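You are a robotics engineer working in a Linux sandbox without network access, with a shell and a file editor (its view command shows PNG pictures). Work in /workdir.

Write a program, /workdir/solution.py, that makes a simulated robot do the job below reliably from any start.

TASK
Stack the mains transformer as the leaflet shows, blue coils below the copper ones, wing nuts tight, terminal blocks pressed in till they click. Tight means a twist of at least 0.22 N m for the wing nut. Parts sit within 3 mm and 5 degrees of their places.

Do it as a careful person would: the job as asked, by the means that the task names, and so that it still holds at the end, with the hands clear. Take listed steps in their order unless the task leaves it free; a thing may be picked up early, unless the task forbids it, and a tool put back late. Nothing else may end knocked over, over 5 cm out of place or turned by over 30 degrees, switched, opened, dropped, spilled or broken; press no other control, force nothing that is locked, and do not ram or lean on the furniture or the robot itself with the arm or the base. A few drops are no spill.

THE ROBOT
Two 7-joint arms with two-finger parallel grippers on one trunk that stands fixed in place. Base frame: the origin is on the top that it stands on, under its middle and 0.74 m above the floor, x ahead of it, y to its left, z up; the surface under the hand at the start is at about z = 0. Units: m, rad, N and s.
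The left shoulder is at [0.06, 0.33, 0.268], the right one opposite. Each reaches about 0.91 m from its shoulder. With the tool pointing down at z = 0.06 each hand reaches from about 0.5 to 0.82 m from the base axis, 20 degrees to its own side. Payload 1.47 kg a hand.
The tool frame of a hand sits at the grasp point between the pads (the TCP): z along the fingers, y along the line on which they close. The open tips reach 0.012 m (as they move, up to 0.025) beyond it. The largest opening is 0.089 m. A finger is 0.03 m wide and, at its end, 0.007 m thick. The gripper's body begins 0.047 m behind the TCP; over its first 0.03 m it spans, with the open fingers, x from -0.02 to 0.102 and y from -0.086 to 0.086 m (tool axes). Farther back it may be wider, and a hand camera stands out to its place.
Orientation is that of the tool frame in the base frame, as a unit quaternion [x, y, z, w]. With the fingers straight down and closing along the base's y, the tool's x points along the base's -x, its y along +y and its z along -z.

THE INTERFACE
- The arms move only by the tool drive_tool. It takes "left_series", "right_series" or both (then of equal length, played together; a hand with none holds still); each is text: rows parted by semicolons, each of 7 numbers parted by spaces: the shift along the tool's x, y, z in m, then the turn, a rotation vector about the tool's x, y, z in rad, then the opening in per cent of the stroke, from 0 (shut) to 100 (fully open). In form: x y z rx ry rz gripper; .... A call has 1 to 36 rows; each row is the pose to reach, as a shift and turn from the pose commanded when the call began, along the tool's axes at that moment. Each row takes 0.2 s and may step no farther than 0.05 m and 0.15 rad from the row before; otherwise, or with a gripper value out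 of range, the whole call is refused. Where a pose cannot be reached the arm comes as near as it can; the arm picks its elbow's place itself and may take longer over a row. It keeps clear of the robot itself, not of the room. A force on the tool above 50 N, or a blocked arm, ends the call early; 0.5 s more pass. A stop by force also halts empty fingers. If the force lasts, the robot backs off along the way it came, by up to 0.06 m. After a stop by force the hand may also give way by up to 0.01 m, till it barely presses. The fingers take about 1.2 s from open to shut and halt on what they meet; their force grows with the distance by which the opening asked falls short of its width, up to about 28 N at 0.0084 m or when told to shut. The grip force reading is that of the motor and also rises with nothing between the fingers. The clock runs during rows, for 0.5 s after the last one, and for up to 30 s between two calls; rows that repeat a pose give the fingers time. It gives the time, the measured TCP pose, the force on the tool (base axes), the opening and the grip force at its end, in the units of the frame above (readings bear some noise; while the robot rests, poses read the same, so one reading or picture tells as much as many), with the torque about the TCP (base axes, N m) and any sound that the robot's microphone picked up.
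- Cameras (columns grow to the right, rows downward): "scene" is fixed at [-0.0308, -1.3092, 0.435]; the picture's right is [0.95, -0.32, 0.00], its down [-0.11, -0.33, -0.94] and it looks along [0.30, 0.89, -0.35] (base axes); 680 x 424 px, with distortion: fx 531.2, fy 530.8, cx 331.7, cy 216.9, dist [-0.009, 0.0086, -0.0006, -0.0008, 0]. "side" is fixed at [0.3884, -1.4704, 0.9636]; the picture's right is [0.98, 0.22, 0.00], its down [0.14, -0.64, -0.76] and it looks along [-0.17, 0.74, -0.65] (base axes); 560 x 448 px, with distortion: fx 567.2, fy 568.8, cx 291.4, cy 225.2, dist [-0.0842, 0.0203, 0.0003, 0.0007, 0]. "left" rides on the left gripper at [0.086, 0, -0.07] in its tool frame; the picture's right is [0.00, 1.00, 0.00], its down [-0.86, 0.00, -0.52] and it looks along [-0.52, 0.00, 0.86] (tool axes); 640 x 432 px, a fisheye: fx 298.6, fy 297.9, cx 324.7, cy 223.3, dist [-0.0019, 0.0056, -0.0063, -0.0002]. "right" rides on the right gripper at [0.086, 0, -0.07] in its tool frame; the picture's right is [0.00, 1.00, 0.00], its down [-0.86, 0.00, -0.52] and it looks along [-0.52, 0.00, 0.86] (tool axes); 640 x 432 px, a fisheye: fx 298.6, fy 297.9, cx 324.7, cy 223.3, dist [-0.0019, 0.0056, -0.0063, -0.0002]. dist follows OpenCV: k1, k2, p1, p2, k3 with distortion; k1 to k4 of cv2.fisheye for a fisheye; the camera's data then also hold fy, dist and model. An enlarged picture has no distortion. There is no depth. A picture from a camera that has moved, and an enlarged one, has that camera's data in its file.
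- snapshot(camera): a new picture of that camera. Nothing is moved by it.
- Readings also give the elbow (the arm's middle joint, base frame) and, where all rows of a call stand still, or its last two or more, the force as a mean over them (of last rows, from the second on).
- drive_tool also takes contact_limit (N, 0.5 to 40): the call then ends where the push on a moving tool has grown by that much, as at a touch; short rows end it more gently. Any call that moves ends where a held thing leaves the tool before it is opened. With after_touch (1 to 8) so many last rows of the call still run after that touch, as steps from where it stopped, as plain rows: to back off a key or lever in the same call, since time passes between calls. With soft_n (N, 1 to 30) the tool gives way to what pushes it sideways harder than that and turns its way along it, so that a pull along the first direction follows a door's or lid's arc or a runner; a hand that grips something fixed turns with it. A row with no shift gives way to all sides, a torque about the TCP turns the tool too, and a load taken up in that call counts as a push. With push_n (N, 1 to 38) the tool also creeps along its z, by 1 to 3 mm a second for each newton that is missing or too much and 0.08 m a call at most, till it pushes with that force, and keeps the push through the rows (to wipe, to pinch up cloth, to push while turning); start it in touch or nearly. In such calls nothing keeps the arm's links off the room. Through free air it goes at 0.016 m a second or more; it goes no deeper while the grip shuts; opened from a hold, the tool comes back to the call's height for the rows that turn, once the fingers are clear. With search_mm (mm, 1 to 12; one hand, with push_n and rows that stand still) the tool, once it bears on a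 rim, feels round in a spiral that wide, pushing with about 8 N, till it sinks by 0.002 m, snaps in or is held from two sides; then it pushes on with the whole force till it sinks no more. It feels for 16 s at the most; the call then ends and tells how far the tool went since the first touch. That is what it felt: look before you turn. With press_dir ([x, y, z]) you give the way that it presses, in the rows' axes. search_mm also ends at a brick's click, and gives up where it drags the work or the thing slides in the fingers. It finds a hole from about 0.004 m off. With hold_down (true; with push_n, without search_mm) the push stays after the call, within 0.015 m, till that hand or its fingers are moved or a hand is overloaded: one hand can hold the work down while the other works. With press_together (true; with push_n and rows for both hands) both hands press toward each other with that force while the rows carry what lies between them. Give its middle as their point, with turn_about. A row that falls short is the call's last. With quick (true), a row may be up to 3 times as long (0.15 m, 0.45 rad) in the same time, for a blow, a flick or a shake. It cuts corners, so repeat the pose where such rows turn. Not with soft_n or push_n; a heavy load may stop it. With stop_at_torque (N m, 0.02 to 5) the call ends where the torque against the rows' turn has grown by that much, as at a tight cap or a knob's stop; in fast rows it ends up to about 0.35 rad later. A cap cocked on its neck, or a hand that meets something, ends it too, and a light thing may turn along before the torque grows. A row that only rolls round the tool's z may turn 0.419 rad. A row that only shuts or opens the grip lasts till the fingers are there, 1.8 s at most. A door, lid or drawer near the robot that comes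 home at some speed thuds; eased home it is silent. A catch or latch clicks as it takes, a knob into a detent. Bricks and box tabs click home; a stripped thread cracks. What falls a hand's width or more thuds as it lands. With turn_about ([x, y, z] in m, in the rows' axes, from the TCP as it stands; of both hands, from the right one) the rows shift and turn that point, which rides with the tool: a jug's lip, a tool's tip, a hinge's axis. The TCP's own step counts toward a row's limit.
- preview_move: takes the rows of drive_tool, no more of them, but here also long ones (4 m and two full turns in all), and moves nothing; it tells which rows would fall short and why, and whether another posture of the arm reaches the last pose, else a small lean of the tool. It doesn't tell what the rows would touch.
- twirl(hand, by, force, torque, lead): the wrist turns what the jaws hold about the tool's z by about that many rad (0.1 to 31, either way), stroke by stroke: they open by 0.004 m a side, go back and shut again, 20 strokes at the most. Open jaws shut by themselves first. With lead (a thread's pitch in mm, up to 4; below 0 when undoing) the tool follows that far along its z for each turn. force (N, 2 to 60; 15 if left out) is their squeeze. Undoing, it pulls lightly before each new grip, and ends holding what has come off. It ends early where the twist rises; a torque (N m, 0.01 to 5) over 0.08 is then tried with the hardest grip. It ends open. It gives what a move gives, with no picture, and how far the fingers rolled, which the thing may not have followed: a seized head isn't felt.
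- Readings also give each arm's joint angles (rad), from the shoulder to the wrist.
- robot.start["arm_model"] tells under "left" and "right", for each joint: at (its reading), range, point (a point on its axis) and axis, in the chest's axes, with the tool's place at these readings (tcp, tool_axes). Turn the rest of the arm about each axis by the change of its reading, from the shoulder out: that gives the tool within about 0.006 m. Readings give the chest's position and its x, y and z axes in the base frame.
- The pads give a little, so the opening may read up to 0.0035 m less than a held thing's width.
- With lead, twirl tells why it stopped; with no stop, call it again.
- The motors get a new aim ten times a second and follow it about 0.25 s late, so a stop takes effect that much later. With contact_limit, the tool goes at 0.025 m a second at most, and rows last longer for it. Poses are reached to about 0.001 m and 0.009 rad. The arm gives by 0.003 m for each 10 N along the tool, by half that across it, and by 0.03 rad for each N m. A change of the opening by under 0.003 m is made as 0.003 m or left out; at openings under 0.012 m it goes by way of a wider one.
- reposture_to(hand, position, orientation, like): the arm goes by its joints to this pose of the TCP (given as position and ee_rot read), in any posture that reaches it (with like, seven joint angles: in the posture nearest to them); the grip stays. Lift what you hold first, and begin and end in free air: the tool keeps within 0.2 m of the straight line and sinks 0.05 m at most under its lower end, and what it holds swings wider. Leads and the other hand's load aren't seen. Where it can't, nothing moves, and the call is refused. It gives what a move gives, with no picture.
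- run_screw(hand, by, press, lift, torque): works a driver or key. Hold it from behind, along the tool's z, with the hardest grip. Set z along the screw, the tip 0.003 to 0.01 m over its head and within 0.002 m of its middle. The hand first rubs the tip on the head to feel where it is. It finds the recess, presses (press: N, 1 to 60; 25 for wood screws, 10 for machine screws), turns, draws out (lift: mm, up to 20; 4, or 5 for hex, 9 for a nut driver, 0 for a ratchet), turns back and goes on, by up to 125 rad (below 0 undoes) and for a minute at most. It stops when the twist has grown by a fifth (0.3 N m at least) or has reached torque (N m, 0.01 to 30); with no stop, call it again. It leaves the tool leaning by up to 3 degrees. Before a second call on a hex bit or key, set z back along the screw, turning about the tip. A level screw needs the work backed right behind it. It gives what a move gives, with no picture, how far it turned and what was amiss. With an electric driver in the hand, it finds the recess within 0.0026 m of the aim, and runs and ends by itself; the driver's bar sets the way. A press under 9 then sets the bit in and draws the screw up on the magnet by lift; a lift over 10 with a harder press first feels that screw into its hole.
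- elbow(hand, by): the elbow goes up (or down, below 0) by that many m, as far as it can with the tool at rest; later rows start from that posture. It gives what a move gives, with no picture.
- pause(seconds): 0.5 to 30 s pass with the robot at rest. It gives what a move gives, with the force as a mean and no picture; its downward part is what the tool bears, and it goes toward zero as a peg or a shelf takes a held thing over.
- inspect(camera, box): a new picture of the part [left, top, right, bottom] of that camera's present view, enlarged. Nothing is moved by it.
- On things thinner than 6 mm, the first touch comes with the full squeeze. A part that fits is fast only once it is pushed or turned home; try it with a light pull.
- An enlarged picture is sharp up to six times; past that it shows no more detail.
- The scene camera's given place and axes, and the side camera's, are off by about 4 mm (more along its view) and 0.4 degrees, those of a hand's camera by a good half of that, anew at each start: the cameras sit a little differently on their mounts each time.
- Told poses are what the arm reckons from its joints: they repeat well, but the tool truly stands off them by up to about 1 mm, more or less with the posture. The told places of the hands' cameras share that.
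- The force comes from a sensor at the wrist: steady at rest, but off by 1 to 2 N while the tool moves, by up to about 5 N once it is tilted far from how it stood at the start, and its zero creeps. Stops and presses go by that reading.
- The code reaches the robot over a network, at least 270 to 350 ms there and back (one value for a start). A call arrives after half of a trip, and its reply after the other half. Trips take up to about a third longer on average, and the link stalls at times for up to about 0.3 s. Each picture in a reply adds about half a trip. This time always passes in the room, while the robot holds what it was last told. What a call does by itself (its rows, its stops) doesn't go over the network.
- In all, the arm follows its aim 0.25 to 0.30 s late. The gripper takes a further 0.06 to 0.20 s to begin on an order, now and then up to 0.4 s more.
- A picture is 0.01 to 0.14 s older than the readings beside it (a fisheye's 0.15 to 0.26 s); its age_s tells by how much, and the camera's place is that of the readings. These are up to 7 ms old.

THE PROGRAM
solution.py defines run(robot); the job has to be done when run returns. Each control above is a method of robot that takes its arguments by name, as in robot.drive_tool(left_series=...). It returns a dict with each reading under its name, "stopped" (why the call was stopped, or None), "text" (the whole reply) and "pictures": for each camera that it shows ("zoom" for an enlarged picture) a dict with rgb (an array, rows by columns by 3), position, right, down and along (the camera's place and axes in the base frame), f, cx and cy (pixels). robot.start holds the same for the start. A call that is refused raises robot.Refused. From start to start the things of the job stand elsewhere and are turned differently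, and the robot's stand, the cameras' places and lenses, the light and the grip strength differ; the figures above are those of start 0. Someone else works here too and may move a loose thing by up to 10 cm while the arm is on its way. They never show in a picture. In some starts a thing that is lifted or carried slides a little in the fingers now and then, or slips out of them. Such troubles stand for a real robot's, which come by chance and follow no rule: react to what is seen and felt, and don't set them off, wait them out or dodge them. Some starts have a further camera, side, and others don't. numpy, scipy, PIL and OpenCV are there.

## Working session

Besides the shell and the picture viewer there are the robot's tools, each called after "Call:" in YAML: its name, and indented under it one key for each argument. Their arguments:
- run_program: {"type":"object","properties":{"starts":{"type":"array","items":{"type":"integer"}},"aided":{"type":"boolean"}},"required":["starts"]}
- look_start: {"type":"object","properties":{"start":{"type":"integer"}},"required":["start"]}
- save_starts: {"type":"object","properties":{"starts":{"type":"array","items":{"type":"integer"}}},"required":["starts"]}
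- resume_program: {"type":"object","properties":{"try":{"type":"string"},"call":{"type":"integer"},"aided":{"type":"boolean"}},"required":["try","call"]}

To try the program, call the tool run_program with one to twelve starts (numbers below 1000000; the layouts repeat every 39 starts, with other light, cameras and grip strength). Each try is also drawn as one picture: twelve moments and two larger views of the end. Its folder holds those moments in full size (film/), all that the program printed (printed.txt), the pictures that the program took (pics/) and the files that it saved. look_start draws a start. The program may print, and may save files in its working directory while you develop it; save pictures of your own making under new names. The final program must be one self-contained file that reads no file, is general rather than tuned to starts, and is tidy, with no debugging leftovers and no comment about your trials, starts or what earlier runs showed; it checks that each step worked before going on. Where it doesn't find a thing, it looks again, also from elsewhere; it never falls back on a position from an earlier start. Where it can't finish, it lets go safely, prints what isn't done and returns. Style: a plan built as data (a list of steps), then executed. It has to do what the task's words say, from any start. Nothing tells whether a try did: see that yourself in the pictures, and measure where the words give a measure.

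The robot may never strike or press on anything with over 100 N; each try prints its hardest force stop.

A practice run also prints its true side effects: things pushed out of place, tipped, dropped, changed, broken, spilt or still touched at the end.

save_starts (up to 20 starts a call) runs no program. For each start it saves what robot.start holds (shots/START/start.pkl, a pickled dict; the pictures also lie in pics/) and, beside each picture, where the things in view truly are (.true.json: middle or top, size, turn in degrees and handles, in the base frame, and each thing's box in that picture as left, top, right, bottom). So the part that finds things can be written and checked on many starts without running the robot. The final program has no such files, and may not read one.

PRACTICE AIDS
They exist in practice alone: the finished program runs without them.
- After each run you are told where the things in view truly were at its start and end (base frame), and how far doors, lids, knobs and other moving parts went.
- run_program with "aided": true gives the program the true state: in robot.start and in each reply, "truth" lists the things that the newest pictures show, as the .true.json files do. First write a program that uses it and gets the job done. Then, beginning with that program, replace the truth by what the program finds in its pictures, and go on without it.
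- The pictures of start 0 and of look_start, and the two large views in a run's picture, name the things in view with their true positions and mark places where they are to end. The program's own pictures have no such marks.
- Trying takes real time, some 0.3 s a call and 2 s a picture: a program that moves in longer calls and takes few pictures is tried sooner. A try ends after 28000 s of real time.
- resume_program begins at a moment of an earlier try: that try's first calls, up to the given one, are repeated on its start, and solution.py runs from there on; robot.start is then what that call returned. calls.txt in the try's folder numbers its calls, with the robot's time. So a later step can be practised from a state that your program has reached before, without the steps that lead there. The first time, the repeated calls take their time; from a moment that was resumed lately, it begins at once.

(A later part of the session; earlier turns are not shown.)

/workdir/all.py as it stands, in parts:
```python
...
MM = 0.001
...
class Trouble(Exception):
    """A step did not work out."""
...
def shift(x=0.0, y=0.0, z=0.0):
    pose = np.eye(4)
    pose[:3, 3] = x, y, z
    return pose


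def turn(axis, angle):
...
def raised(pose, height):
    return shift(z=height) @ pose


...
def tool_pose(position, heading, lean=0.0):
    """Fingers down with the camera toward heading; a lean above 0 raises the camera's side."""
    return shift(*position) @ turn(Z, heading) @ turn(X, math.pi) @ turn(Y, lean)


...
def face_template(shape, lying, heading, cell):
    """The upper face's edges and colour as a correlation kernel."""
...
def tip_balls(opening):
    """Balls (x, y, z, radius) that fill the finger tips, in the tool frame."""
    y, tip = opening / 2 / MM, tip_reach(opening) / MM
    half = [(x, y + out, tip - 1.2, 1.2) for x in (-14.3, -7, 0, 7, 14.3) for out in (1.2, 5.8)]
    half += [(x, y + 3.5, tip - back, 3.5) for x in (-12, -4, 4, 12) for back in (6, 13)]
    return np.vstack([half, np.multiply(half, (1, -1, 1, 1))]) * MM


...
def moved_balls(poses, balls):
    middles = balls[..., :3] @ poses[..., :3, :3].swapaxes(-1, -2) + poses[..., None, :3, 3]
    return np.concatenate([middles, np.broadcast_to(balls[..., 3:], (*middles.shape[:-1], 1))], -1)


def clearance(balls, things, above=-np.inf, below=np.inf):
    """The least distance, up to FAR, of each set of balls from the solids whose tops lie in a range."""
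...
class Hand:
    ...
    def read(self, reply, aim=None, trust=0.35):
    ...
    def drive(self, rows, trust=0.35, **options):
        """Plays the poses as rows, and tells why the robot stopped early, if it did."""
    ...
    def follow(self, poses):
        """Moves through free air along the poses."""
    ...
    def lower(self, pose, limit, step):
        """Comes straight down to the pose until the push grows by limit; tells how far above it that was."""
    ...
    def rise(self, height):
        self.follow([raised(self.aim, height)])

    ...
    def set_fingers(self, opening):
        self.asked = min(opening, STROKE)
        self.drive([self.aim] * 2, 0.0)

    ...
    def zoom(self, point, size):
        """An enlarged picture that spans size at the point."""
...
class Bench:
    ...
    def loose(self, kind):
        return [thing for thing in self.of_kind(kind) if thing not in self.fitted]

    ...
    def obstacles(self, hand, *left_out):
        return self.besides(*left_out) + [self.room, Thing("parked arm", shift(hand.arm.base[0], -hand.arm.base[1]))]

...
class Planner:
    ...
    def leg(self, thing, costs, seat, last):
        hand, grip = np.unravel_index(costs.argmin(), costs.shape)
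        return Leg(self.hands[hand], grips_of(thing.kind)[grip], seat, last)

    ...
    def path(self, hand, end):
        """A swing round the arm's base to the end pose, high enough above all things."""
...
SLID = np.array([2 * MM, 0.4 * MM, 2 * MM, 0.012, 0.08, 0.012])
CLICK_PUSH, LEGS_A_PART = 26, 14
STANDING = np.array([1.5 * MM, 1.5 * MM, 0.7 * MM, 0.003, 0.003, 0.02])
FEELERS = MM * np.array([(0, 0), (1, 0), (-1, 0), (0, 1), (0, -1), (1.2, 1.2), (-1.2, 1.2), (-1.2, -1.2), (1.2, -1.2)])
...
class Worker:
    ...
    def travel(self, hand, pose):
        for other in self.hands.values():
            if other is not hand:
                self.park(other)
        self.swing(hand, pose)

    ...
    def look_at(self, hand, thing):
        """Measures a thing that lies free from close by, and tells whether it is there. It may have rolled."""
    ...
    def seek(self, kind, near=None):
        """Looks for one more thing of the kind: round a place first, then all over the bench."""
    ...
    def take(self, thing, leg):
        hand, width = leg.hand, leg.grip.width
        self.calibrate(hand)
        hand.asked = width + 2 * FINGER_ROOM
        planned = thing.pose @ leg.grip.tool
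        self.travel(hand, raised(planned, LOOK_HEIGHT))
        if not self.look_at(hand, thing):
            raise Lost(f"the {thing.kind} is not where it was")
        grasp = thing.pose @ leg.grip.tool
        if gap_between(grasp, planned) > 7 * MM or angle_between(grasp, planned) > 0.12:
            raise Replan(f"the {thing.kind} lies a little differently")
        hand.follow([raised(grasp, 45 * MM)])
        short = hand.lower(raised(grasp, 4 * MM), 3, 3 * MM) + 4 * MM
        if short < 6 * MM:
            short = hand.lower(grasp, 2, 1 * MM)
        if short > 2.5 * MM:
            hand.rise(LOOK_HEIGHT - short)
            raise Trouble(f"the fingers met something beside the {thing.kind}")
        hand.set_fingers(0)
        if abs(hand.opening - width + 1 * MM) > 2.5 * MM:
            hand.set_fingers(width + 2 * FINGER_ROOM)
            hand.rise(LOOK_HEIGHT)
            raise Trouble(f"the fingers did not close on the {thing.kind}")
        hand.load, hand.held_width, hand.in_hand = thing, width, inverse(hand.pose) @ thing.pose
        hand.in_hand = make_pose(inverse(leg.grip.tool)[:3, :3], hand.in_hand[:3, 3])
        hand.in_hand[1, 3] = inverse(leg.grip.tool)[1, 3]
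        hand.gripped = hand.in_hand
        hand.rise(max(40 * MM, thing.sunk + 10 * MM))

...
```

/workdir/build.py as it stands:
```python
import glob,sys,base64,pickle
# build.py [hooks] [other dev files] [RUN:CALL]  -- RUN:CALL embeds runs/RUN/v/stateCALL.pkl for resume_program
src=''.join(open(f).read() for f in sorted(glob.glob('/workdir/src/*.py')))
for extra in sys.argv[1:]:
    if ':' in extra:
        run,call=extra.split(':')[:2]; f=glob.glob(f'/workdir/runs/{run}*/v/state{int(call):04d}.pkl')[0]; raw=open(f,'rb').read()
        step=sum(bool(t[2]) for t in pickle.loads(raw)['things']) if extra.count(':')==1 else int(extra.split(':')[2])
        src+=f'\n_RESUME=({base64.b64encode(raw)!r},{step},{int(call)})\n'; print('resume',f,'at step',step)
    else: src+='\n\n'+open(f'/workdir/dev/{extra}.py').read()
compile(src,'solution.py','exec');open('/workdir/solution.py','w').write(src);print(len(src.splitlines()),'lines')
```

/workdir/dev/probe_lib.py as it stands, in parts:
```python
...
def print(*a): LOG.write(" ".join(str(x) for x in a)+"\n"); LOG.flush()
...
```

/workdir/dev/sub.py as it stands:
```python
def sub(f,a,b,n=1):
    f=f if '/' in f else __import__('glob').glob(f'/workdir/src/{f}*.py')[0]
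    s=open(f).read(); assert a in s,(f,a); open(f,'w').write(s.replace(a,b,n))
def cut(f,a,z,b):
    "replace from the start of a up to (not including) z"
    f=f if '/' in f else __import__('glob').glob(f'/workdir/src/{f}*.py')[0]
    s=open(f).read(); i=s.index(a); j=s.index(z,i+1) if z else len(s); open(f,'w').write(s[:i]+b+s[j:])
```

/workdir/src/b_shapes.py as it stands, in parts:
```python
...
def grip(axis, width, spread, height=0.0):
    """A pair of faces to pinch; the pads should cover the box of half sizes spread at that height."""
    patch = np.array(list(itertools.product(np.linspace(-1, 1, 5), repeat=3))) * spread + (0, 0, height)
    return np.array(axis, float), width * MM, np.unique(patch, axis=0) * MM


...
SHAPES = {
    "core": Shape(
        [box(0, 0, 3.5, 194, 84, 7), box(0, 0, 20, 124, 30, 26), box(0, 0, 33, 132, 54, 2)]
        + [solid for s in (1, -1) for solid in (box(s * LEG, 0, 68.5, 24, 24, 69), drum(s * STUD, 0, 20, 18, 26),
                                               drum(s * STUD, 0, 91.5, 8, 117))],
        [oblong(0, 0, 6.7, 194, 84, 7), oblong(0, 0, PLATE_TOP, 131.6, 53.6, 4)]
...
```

```bash
cd /workdir && cut -c1-170 runs/029_start1/log.txt | grep -v False; cat mont.py; ls runs/029_start1
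```

```text
[589 1240 17s]    . drive r 32  (439.8 -281.5 89.9 h-120 l0) op 51.5 g0 F [0.3, 0.1, 1.0] Tz 0.0 q3 1.5 q7 1.4  
[590 1240 18s]   measure#1 nut True s0.94 (442.8 -277.0 8.0 y-29.9 t18.3) moved [ 0.06 -0.03  0.  ] 0.1deg
[592 1244 20s]    . drive r 2  (439.9 -281.5 90.1 h-120 l0) op 25.5 g0 F [0.3, 0.1, 1.1] Tz 0.0 q3 1.5 q7 1.4  
[593 1245 20s]    . drive r 3  (438.8 -280.3 44.6 h-120 l0) op 25.5 g0 F [0.5, 0.1, 0.9] Tz 0.0 q3 1.6 q7 1.4  
[594 1250 22s]    . drive r 25 {'contact_limit': 2} (438.6 -280.0 35.2 h-120 l0) op 25.5 g0 F [0.5, 0.0, 1.3] Tz 0.0 q3 1.7 q7 1.4 stopped in row 22 (right): contact's li
[596 1253 24s]    . drive r 7  (439.0 -280.1 41.0 h-120 l0) op 25.5 g0 F [0.6, 0.0, 0.7] Tz -0.01 q3 1.6 q7 1.4  
[598 1255 25s]    . drive r 2  (438.1 -280.4 81.4 h-120 l0) op 25.5 g0 F [0.6, 0.1, 0.8] Tz -0.01 q3 1.5 q7 1.4  
[599 1257 25s]    . drive r 2  (438.2 -280.2 81.3 h-120 l0) op 51.5 g0 F [0.3, 0.1, 0.7] Tz -0.01 q3 1.5 q7 1.4  
[600 1257 26s]   measure#5 nut True s0.82 (438.5 -274.3 8.0 y-28.6 t18.3) moved [-4.36  2.76  0.  ] 1.4deg
[601 1261 27s]    . pause r  {'seconds': 3} (438.2 -280.2 81.3 h-120 l0) op 51.5 g0 F [0.6, 0.2, 0.7] Tz -0.01 q3 1.5 q7 1.4  
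[602 1261 28s]   measure#7 nut True s0.80 (438.5 -274.3 8.0 y-28.8 t18.3) moved [ 0.01 -0.07  0.  ] 0.2deg
[603 1264 28s]    . drive r 2  (438.2 -280.2 81.3 h-120 l0) op 25.5 g0 F [0.5, 0.0, 0.7] Tz -0.01 q3 1.5 q7 1.4  
[604 1265 29s]    . drive r 2  (438.4 -279.8 44.3 h-119 l-0) op 25.5 g0 F [0.4, -0.2, 0.7] Tz -0.01 q3 1.6 q7 1.3  
[605 1270 30s]    . drive r 25 {'contact_limit': 2} (438.7 -279.4 35.0 h-119 l0) op 25.5 g0 F [0.3, -0.2, 1.3] Tz 0.01 q3 1.7 q7 1.3 stopped in row 22 (right): contact's 
[607 1273 31s]    . drive r 7  (438.7 -279.9 41.1 h-119 l0) op 25.5 g0 F [0.2, 0.1, 0.6] Tz -0.01 q3 1.6 q7 1.3  
[609 1275 32s]    . drive r 2  (438.1 -279.5 81.0 h-119 l0) op 25.5 g0 F [0.4, -0.1, 0.7] Tz -0.01 q3 1.5 q7 1.4  
[610 1277 33s]    . drive r 2  (438.2 -279.5 81.1 h-119 l0) op 51.5 g0 F [0.4, -0.1, 0.7] Tz 0.0 q3 1.5 q7 1.4  
[611 1277 34s]   measure#10 nut True s0.81 (437.9 -274.1 8.0 y-28.9 t18.3) moved [-0.54  0.23  0.  ] 0.1deg
[612 1282 35s]    . pause r  {'seconds': 3} (438.2 -279.5 81.1 h-119 l0) op 51.5 g0 F [0.4, -0.1, 0.7] Tz -0.01 q3 1.5 q7 1.4  
[613 1282 36s]   measure#13 nut True s0.81 (437.9 -274.1 8.0 y-28.8 t18.3) moved [-0.01 -0.    0.  ] 0.1deg
[614 1284 36s]    . drive r 2  (438.2 -279.5 81.1 h-119 l0) op 25.5 g0 F [0.5, -0.1, 0.7] Tz -0.01 q3 1.5 q7 1.4  
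[615 1285 37s]    . drive r 2  (437.1 -279.8 44.4 h-119 l0) op 25.5 g0 F [0.3, 0.0, 0.8] Tz 0.0 q3 1.6 q7 1.4  
[616 1291 38s]    . drive r 25 {'contact_limit': 2} (438.4 -279.3 35.0 h-119 l0) op 25.5 g0 F [0.4, 0.1, 1.2] Tz 0.0 q3 1.7 q7 1.3 stopped in row 22 (right): contact's li
[618 1293 40s]    . drive r 7  (438.1 -279.7 40.5 h-119 l0) op 25.5 g0 F [0.5, -0.1, 0.7] Tz -0.01 q3 1.6 q7 1.4  
[620 1295 41s]    . drive r 2  (437.6 -278.9 81.3 h-119 l-0) op 25.5 g0 F [0.5, 0.1, 0.6] Tz 0.0 q3 1.5 q7 1.4  
[621 1297 41s]    . drive r 2  (437.5 -279.4 81.2 h-119 l-0) op 51.5 g0 F [0.5, 0.1, 0.7] Tz 0.0 q3 1.5 q7 1.4  
[622 1297 42s]   measure#17 nut True s0.91 (442.1 -276.3 8.0 y-30.3 t18.3) moved [ 4.21 -2.25  0.  ] 1.5deg
[623 1301 43s]    . pause r  {'seconds': 3} (437.5 -279.4 81.2 h-119 l-0) op 51.5 g0 F [0.3, -0.1, 0.8] Tz 0.0 q3 1.5 q7 1.4  
[624 1301 44s]   measure#19 nut True s0.91 (442.1 -276.3 8.0 y-30.3 t18.3) moved [-0.01  0.02  0.  ] 0.0deg
[624 1301 44s] END
import sys
from PIL import Image, ImageDraw
def mont(files,out,cols,scale=1.0,labels=None):
    ims=[Image.open(f).convert('RGB') if isinstance(f,str) else Image.fromarray(f) for f in files]
    w=max(i.width for i in ims);h=max(i.height for i in ims)
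    w=int(w*scale);h=int(h*scale)
    rows=(len(ims)+cols-1)//cols
    M=Image.new('RGB',(w*cols,h*rows))
    for k,i in enumerate(ims):
        i=i.resize((int(i.width*scale),int(i.height*scale)),Image.LANCZOS)
        d=ImageDraw.Draw(i); d.text((2,2),labels[k] if labels else (files[k][-32:] if isinstance(files[k],str) else str(k)),fill=(255,255,0))
        M.paste(i,((k%cols)*w,(k//cols)*h))
    M.save(out)
if __name__=='__main__':
    mont(sys.argv[4:],sys.argv[1],int(sys.argv[2]),float(sys.argv[3]))
calls.txt
film
film.png
log.txt
pics
printed.txt
solution.py
v
z0.png
zb0.png
zb1.png
zb2.png
zc0.png
zc1.png
zc2.png
```

```bash
cd /workdir/runs/029_start1 && python3 ../../mont.py ../../pics/m1.png 3 0.7 z0.png zb0.png zc0.png zb1.png zc1.png zc2.png
```

```text
(no output)
```

View /workdir/pics/m1.png

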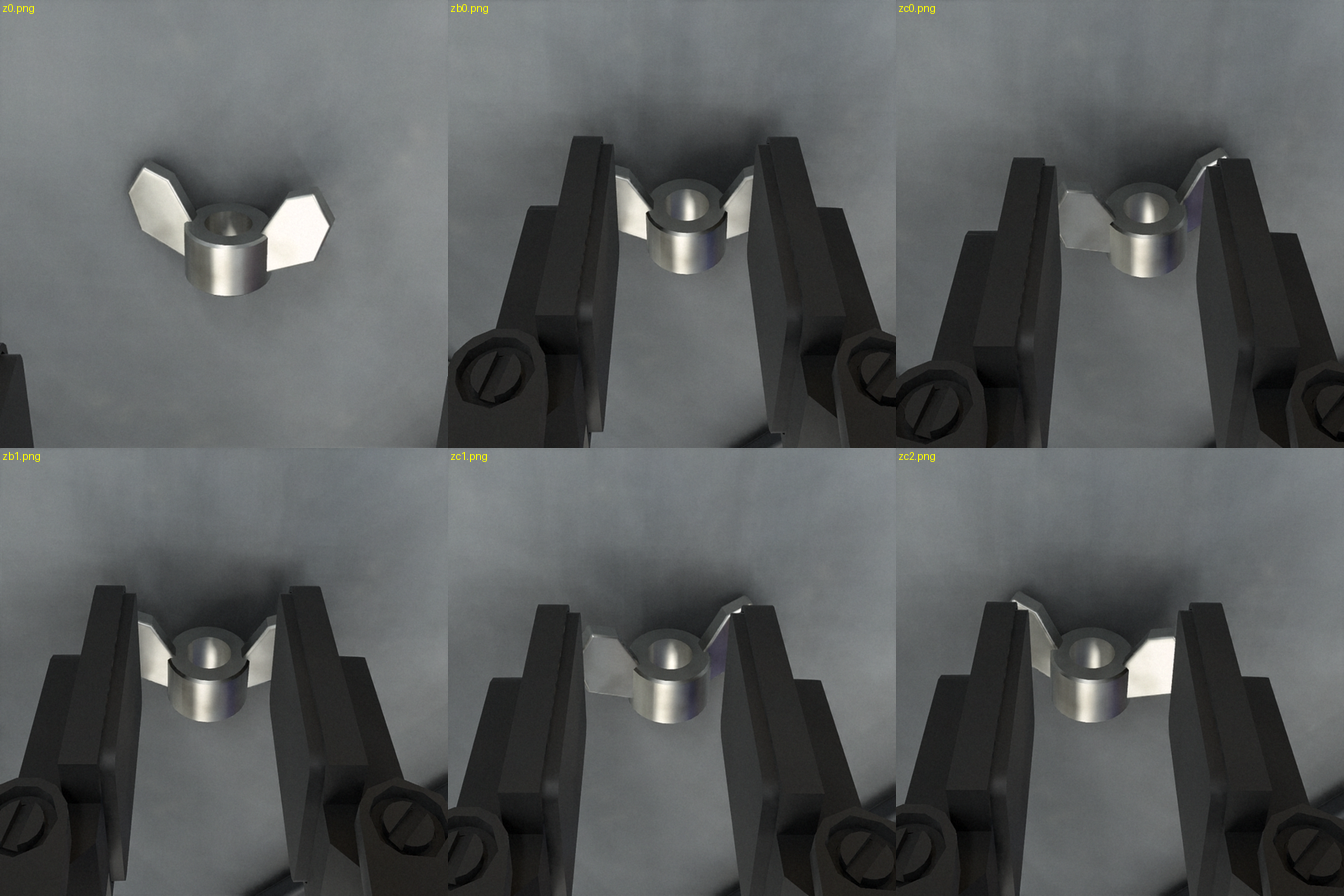

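```bash
cd /workdir && cat > dev/x5.py <<'EOF'
def _exp(w,kind,seat,finish):
    h=w.hands['right'];nut=w.bench.loose('nut')[0]
    def pic(n):
        z=h.zoom(h.pose[:3,3]-(0,0,0.02),0.08);cv2.imwrite(f'z{n}.png',z.data['rgb'][...,::-1])
    def base():
        top=nut.pose[:3,2];heading=math.atan2(top[1],top[0])
        p=nut.pose[:3,3]+5*MM*top
        return p,heading
    for k,tilt in enumerate((0,0,-6)):
        p,heading=base()
        h.asked=0.051
        w.travel(h,tool_pose((*p[:2],0.09),heading))
        if not w.look_at(h,nut):
            w.bench.things.remove(nut);nut=w.seek('nut',nut.pose)
            p,heading=base();w.travel(h,tool_pose((*p[:2],0.09),heading));w.look_at(h,nut)
        p,heading=base()
        low=tool_pose((*p[:2],24.4*MM),heading)
        if tilt:
            s=np.sign(nut.pose[2,0])*np.sign(nut.pose[:3,0]@low[:3,1])
            low=raised(low@shift(z=0.02)@turn(X,s*math.radians(tilt))@shift(z=-0.02),2*MM)
        h.follow([raised(low,10*MM)]);h.set_fingers(0.044)
        h.lower(raised(low,-3*MM),2,0.5*MM)
        h.set_fingers(0);pic(f'a{k}')
        h.drive([raised(h.aim,z*MM) for z in (1,2,3,5,8,12,20,30)])
        pic(f'b{k}')
        if h.opening>0.03:
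            h.read(w.robot.pause(seconds=20),h.aim)
            a=h.aim
            h.follow([raised(a,0.1),raised(a,0.1)@turn(Y,1.0),raised(a,0.1),a])
            pic(f'c{k}')
            h.lower(raised(low,-3*MM),2,2*MM)
        h.set_fingers(0.051);h.rise(0.04)
    raise Trouble('end')
Worker.fit=_exp
Worker.withdraw=lambda w:None
EOF
python3 build.py hooks x5 028:585:15
```

```text
resume /workdir/runs/028_start1/v/state0585.pkl at step 15
1893 lines
```

Call:
resume_program:
  try: "028_start1"
  call: 585

```text
start 1: the program ran to its end; ended at 1390 s after 50 calls; force stops 0; side effects: none; picture: runs/030_start1/film.png
truly, at the start (base frame, m): transformer core middle [0.382, -0.173, 0.075], turned -160.0 degrees; iron yoke middle [0.438, 0.223, 0.012], turned -134.0 degrees; clamp bar middle [0.215, -0.109, 0.016], turned -106.0 degrees; fibre spacer middle [0.371, 0.069, 0.02], turned -116.0 degrees; primary coil middle [0.208, 0.094, 0.014], turned 59.0 degrees; fibre spacer middle [0.333, -0.006, 0.02], turned -116.0 degrees; secondary coil middle [0.561, -0.399, 0.014], turned 38.0 degrees; stud sleeve middle [0.375, -0.37, 0.057], turned -92.0 degrees; steel washer middle [0.245, -0.365, 0.02], turned -92.0 degrees; fibre spacer middle [0.446, 0.032, 0.02], turned -116.0 degrees; primary coil middle [0.229, 0.246, 0.014], turned -28.0 degrees; fibre spacer middle [0.409, -0.043, 0.02], turned -116.0 degrees; secondary coil middle [0.147, -0.559, 0.014], turned 138.0 degrees; stud sleeve middle [0.37, -0.49, 0.057], turned -92.0 degrees; steel washer middle [0.24, -0.485, 0.02], turned -92.0 degrees; wing nut middle [0.161, -0.481, 0.008], turned -95.0 degrees
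truly, at the end (base frame, m): transformer core middle [0.381, -0.173, 0.075], turned -160.0 degrees; iron yoke middle [0.382, -0.173, 0.116], turned -160.0 degrees; clamp bar middle [0.382, -0.173, 0.132], turned 20.0 degrees; fibre spacer middle [0.346, -0.186, 0.071], turned -160.0 degrees; primary coil middle [0.417, -0.16, 0.054], turned 20.0 degrees; fibre spacer middle [0.346, -0.186, 0.037], turned 110.0 degrees; secondary coil middle [0.417, -0.16, 0.088], turned 110.0 degrees; stud sleeve middle [0.458, -0.146, 0.081], turned -50.0 degrees; steel washer middle [0.458, -0.146, 0.137], turned -57.0 degrees; fibre spacer middle [0.418, -0.16, 0.071], turned -160.0 degrees; primary coil middle [0.346, -0.186, 0.054], turned -70.0 degrees; fibre spacer middle [0.418, -0.16, 0.037], turned -160.0 degrees; secondary coil middle [0.345, -0.186, 0.088], turned -161.0 degrees; stud sleeve middle [0.306, -0.201, 0.081], turned -47.0 degrees; steel washer middle [0.305, -0.2, 0.137], turned -43.0 degrees; wing nut middle [0.444, -0.277, 0.008], turned -25.0 degrees
resumed with ['3.66 times; it has an f, cx and cy of its own', 'arm_model', 'chest axes', 'chest position', 'clock', 'pictures', 'stopped', 'text'] ['zoom']
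Stopped: end. Not done: nut, terminal, terminal.
```

```bash
cd /workdir && cut -c1-170 runs/030_start1/log.txt | grep -v False; ls runs/030_start1
```

```text
[589 1240 3s]    . drive r 32  (439.8 -281.2 89.6 h-120 l0) op 51.5 g0 F [0.5, 0.1, 0.9] Tz 0.0 q3 1.5 q7 1.4  
[590 1240 4s]   measure#1 nut True s0.93 (442.7 -277.1 8.0 y-30.0 t18.3) moved [-0.06 -0.11  0.  ] 0.1deg
[591 1243 5s]    . drive r 3  (440.6 -281.8 34.8 h-120 l-0) op 51.5 g0 F [0.3, 0.0, 1.1] Tz 0.0 q3 1.7 q7 1.3  
[592 1244 5s]    . drive r 2  (440.6 -281.7 34.9 h-120 l-0) op 44.5 g0 F [0.4, 0.1, 1.0] Tz 0.0 q3 1.7 q7 1.3  
[593 1250 6s]    . drive r 25 {'contact_limit': 2} (440.8 -281.2 23.7 h-120 l-0) op 44.5 g0 F [0.3, 0.3, 1.5] Tz 0.0 q3 1.7 q7 1.3 stopped in row 23 (right): contact's li
[594 1251 6s]    . drive r 2  (441.3 -281.5 24.5 h-120 l-0) op 38.0 g24 F [-0.1, 0.0, 3.9] Tz 0.01 q3 1.7 q7 1.3  
[596 1254 8s]    . drive r 8  (440.2 -281.4 53.6 h-120 l-0) op 38.0 g24 F [0.4, 0.2, 0.5] Tz -0.01 q3 1.6 q7 1.4  
[598 1276 15s]    . pause r  {'seconds': 20} (440.3 -281.5 53.4 h-120 l-0) op 37.5 g24 F [0.3, 0.1, 0.6] Tz -0.01 q3 1.6 q7 1.4  
[599 1281 17s]    . drive r 23  (440.3 -281.8 53.6 h-120 l-0) op 37.5 g24 F [0.4, -0.1, 0.7] Tz 0.0 q3 1.6 q7 1.4  
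[601 1286 19s]    . drive r 18 {'contact_limit': 2} (440.7 -280.7 24.5 h-120 l-0) op 37.5 g24 F [0.5, 0.2, 1.4] Tz 0.01 q3 1.7 q7 1.4 stopped in row 18 (right): contact's
[602 1288 20s]    . drive r 2  (440.7 -280.7 24.5 h-120 l-0) op 51.2 g0 F [0.4, 0.0, 0.9] Tz 0.0 q3 1.7 q7 1.4  
[603 1289 20s]    . drive r 2  (439.9 -281.1 64.8 h-120 l-0) op 51.2 g0 F [0.6, -0.1, 0.8] Tz -0.01 q3 1.6 q7 1.4  
[605 1291 21s]    . drive r 4  (440.6 -280.9 89.7 h-120 l-0) op 51.2 g0 F [0.5, 0.1, 0.8] Tz -0.01 q3 1.5 q7 1.4  
[606 1291 21s]   measure#4 nut True s0.94 (443.0 -276.5 8.0 y-28.7 t18.3) moved [0.27 0.56 0.  ] 1.3deg
[606 1291 22s]   measure#6 nut True s0.60 (442.8 -276.4 8.0 y-31.8 t0.0) moved [ 0.09  0.69 -0.  ] 1.8deg
[607 1293 22s]    . drive r 3  (440.6 -280.6 34.6 h-119 l-0) op 51.2 g0 F [0.4, -0.1, 0.9] Tz 0.0 q3 1.7 q7 1.3  
[608 1295 22s]    . drive r 2  (440.6 -280.6 34.7 h-119 l-0) op 44.0 g0 F [0.4, 0.0, 0.9] Tz 0.0 q3 1.7 q7 1.3  
[609 1300 23s]    . drive r 25 {'contact_limit': 2} (441.2 -280.8 23.6 h-119 l-0) op 44.0 g0 F [0.5, 0.4, 1.7] Tz 0.01 q3 1.7 q7 1.3 stopped in row 22 (right): contact's 
[610 1302 24s]    . drive r 2  (441.5 -281.3 24.7 h-119 l-0) op 37.5 g24 F [-0.1, 0.0, 4.1] Tz 0.0 q3 1.7 q7 1.3  
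[612 1305 26s]    . drive r 8  (441.0 -281.2 53.8 h-119 l-0) op 37.5 g24 F [0.5, -0.1, 0.5] Tz -0.01 q3 1.6 q7 1.4  
[614 1326 32s]    . pause r  {'seconds': 20} (441.1 -281.3 53.6 h-119 l-0) op 37.5 g24 F [0.5, -0.1, 0.5] Tz -0.01 q3 1.6 q7 1.4  
[615 1332 35s]    . drive r 23  (440.8 -280.8 53.9 h-119 l0) op 37.5 g23 F [0.5, 0.0, 0.5] Tz -0.01 q3 1.6 q7 1.4  
[617 1337 37s]    . drive r 18 {'contact_limit': 2} (440.9 -281.5 24.7 h-119 l0) op 37.5 g23 F [0.0, 0.1, 1.1] Tz 0.0 q3 1.7 q7 1.3 stopped in row 18 (right): contact's l
[618 1338 37s]    . drive r 2  (440.9 -281.5 24.6 h-119 l0) op 51.2 g0 F [0.4, 0.1, 0.9] Tz 0.0 q3 1.7 q7 1.3  
[619 1340 38s]    . drive r 2  (440.8 -281.1 64.5 h-119 l0) op 51.2 g0 F [0.5, 0.1, 0.5] Tz -0.01 q3 1.6 q7 1.4  
[621 1342 38s]    . drive r 4  (440.8 -281.4 90.0 h-119 l0) op 51.2 g0 F [0.4, -0.2, 0.5] Tz 0.0 q3 1.5 q7 1.4  
[622 1342 39s]   measure#7 nut True s0.93 (443.1 -276.7 8.0 y-27.0 t18.3) moved [ 0.09 -0.13  0.  ] 1.7deg
[623 1344 40s]    . drive r 3  (442.6 -281.4 36.1 h-117 l-0) op 51.2 g0 F [0.7, 0.1, 0.8] Tz 0.01 q3 1.7 q7 1.3  
[624 1345 40s]    . drive r 2  (442.7 -281.4 36.2 h-117 l-0) op 44.0 g0 F [0.6, 0.1, 0.7] Tz 0.01 q3 1.7 q7 1.3  
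[625 1350 41s]    . drive r 25 {'contact_limit': 2} (442.9 -282.1 26.4 h-117 l-0) op 44.0 g0 F [0.5, 0.2, 1.2] Tz 0.02 q3 1.7 q7 1.3 stopped in row 21 (right): contact's 
[626 1352 42s]    . drive r 2  (443.0 -282.3 26.7 h-117 l-0) op 38.7 g24 F [0.4, 0.2, 1.0] Tz 0.01 q3 1.7 q7 1.3  
[628 1355 43s]    . drive r 8  (442.8 -282.3 56.4 h-117 l-0) op 38.7 g24 F [0.4, 0.1, 0.4] Tz 0.0 q3 1.6 q7 1.4  
[630 1376 50s]    . pause r  {'seconds': 20} (442.8 -282.3 56.3 h-117 l-0) op 38.7 g24 F [0.6, 0.2, 0.4] Tz 0.0 q3 1.6 q7 1.4  
[631 1382 53s]    . drive r 23  (442.4 -282.1 56.3 h-117 l-0) op 38.7 g24 F [0.8, 0.0, 0.5] Tz 0.01 q3 1.6 q7 1.4  
[633 1387 56s]    . drive r 18 {'contact_limit': 2} (443.5 -282.0 26.8 h-117 l-0) op 38.7 g24 F [0.7, -0.1, 1.2] Tz 0.01 q3 1.8 q7 1.3 stopped in row 18 (right): contact'
[634 1388 56s]    . drive r 2  (443.6 -281.9 26.7 h-117 l-0) op 51.2 g0 F [0.8, 0.0, 0.7] Tz 0.01 q3 1.8 q7 1.3  
[635 1390 56s]    . drive r 2  (442.7 -282.4 67.0 h-117 l-0) op 51.2 g0 F [0.7, 0.4, 0.4] Tz 0.01 q3 1.6 q7 1.4  
[635 1390 56s] END
calls.txt
film
film.png
log.txt
pics
printed.txt
solution.py
v
za0.png
za1.png
za2.png
zb0.png
zb1.png
zb2.png
zc0.png
zc1.png
zc2.png
```

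```bash
cd /workdir/runs/030_start1 && python3 ../../mont.py ../../pics/m1.png 3 0.6 za0.png zb0.png zc0.png za2.png zb2.png zc2.png
```

```text
(no output)
```

View /workdir/pics/m1.png

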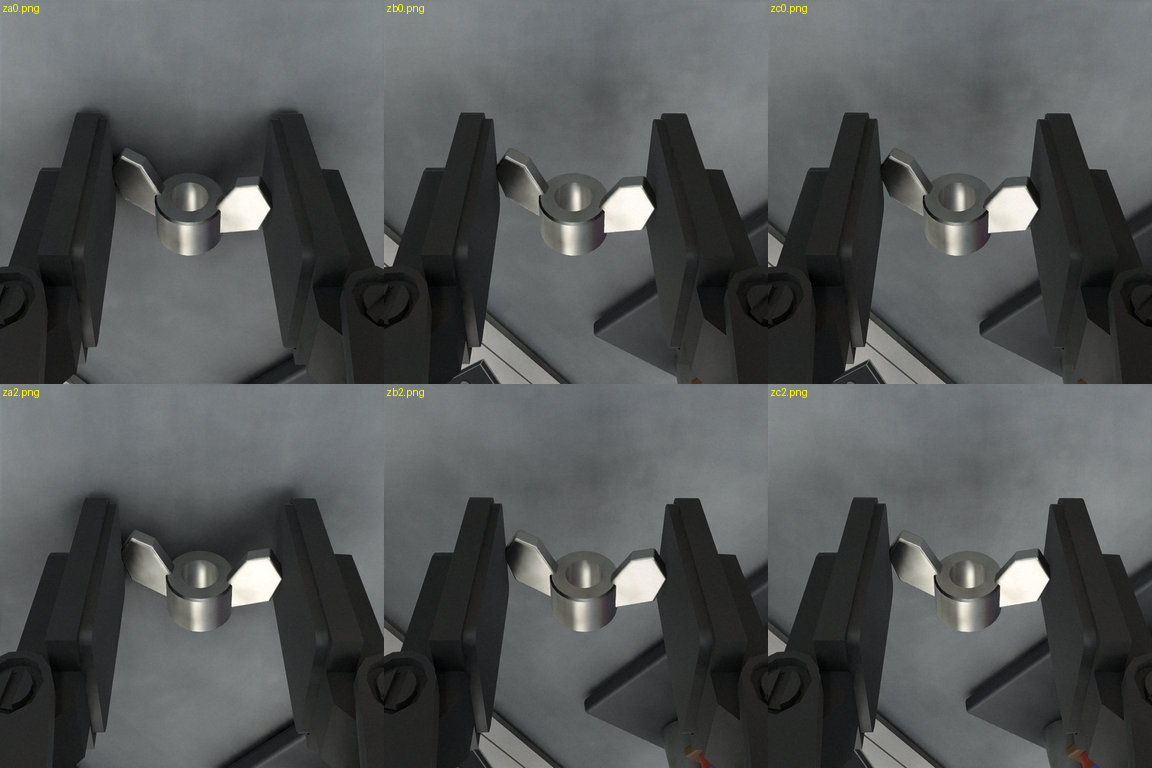

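```bash
cd /workdir && python3 - <<'EOF'
import sys;sys.path.append('dev')
from sub import *
sub('g','''        if short < 6 * MM:
            short = hand.lower(grasp, 2, 1 * MM)
''','''        if short < 6 * MM:
            tips_clear = clearance(moved_balls(grasp, tip_balls(width)), self.bench.obstacles(hand, thing))
            feel = 4 * MM * (leg.grip.cost > SHALLOW_GRIP and tips_clear < 1.5 * MM)
            short = hand.lower(raised(grasp, -feel), 2, 1 * MM - feel / 8) - feel
''')
sub('g','CLICK_PUSH, LEGS_A_PART = 26, 14','CLICK_PUSH, LEGS_A_PART = 26, 14\nSHALLOW_GRIP = 0.6      # for a grip that costs more, the finger tips feel for the floor')
EOF
cat > dev/t12.py <<'EOF'
from off import *
for k,s in SHAPES.items():
    for r in s.rests:
        if len(r.face): face_template(s,r,0.3,1.4*MM)
print('ok')
EOF
cd dev && python3 t12.py && cd .. && python3 build.py hooks 028:585:15
```

```text
ok
resume /workdir/runs/028_start1/v/state0585.pkl at step 15
1859 lines
```

Call:
resume_program:
  try: "028_start1"
  call: 585

```text
start 1: the program ran to its end; ended at 2115 s after 451 calls; force stops 0; side effects: none; picture: runs/031_start1/film.png
truly, at the start (base frame, m): transformer core middle [0.382, -0.173, 0.075], turned -160.0 degrees; iron yoke middle [0.438, 0.223, 0.012], turned -134.0 degrees; clamp bar middle [0.215, -0.109, 0.016], turned -106.0 degrees; fibre spacer middle [0.371, 0.069, 0.02], turned -116.0 degrees; primary coil middle [0.208, 0.094, 0.014], turned 59.0 degrees; fibre spacer middle [0.333, -0.006, 0.02], turned -116.0 degrees; secondary coil middle [0.561, -0.399, 0.014], turned 38.0 degrees; stud sleeve middle [0.375, -0.37, 0.057], turned -92.0 degrees; steel washer middle [0.245, -0.365, 0.02], turned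 -92.0 degrees; fibre spacer middle [0.446, 0.032, 0.02], turned -116.0 degrees; primary coil middle [0.229, 0.246, 0.014], turned -28.0 degrees; fibre spacer middle [0.409, -0.043, 0.02], turned -116.0 degrees; secondary coil middle [0.147, -0.559, 0.014], turned 138.0 degrees; stud sleeve middle [0.37, -0.49, 0.057], turned -92.0 degrees; steel washer middle [0.24, -0.485, 0.02], turned -92.0 degrees; wing nut middle [0.161, -0.481, 0.008], turned -95.0 degrees
truly, at the end (base frame, m): transformer core middle [0.381, -0.173, 0.075], turned -160.0 degrees; iron yoke middle [0.382, -0.173, 0.116], turned -160.0 degrees; clamp bar middle [0.382, -0.173, 0.132], turned 20.0 degrees; fibre spacer middle [0.346, -0.186, 0.071], turned -160.0 degrees; primary coil middle [0.417, -0.16, 0.054], turned 20.0 degrees; fibre spacer middle [0.346, -0.186, 0.037], turned 110.0 degrees; secondary coil middle [0.417, -0.16, 0.088], turned 110.0 degrees; stud sleeve middle [0.458, -0.146, 0.081], turned -50.0 degrees; steel washer middle [0.458, -0.146, 0.137], turned -57.0 degrees; fibre spacer middle [0.418, -0.16, 0.071], turned -160.0 degrees; primary coil middle [0.346, -0.186, 0.054], turned -70.0 degrees; fibre spacer middle [0.418, -0.16, 0.037], turned -160.0 degrees; secondary coil middle [0.345, -0.186, 0.088], turned -161.0 degrees; stud sleeve middle [0.306, -0.201, 0.081], turned -47.0 degrees; steel washer middle [0.305, -0.2, 0.137], turned -43.0 degrees; wing nut middle [0.44, -0.275, 0.008], turned 90.0 degrees
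resumed with ['3.66 times; it has an f, cx and cy of its own', 'arm_model', 'chest axes', 'chest position', 'clock', 'pictures', 'stopped', 'text'] ['zoom']
the core is not seen where it was; trying again
the core is not seen where it was; trying again
a new grip is needed; trying again
the core is not seen where it was; trying again
the core is not seen where it was; trying again
a new grip is needed; trying again
the core is not seen where it was; trying again
the core is not seen where it was; trying again
a new grip is needed; trying again
the core is not seen where it was; trying again
the core is not seen where it was; trying again
a new grip is needed; trying again
the core is not seen where it was; trying again
the core is not seen where it was; trying again
a new grip is needed; trying again
the core is not seen where it was; trying again
the core is not seen where it was; trying again
a new grip is needed; trying again
the core is not seen where it was; trying again
the core is not seen where it was; trying again
a new grip is needed; trying again
the core is not seen where it was; trying again
the core is not seen where it was; trying again
a new grip is needed; trying again
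the core is not seen where it was; trying again
the core is not seen where it was; trying again
a new grip is needed; trying again
the core is not seen where it was; trying again
the core is not seen where it was; trying again
a new grip is needed; trying again
the core is not seen where it was; trying again
the core is not seen where it was; trying again
a new grip is needed; trying again
the core is not seen where it was; trying again
the core is not seen where it was; trying again
a new grip is needed; trying again
the core is not seen where it was; trying again
the core is not seen where it was; trying again
a new grip is needed; trying again
the core is not seen where it was; trying again
the core is not seen where it was; trying again
a new grip is needed; trying again
Stopped: the nut did not get to its place. Not done: nut, terminal, terminal.
```

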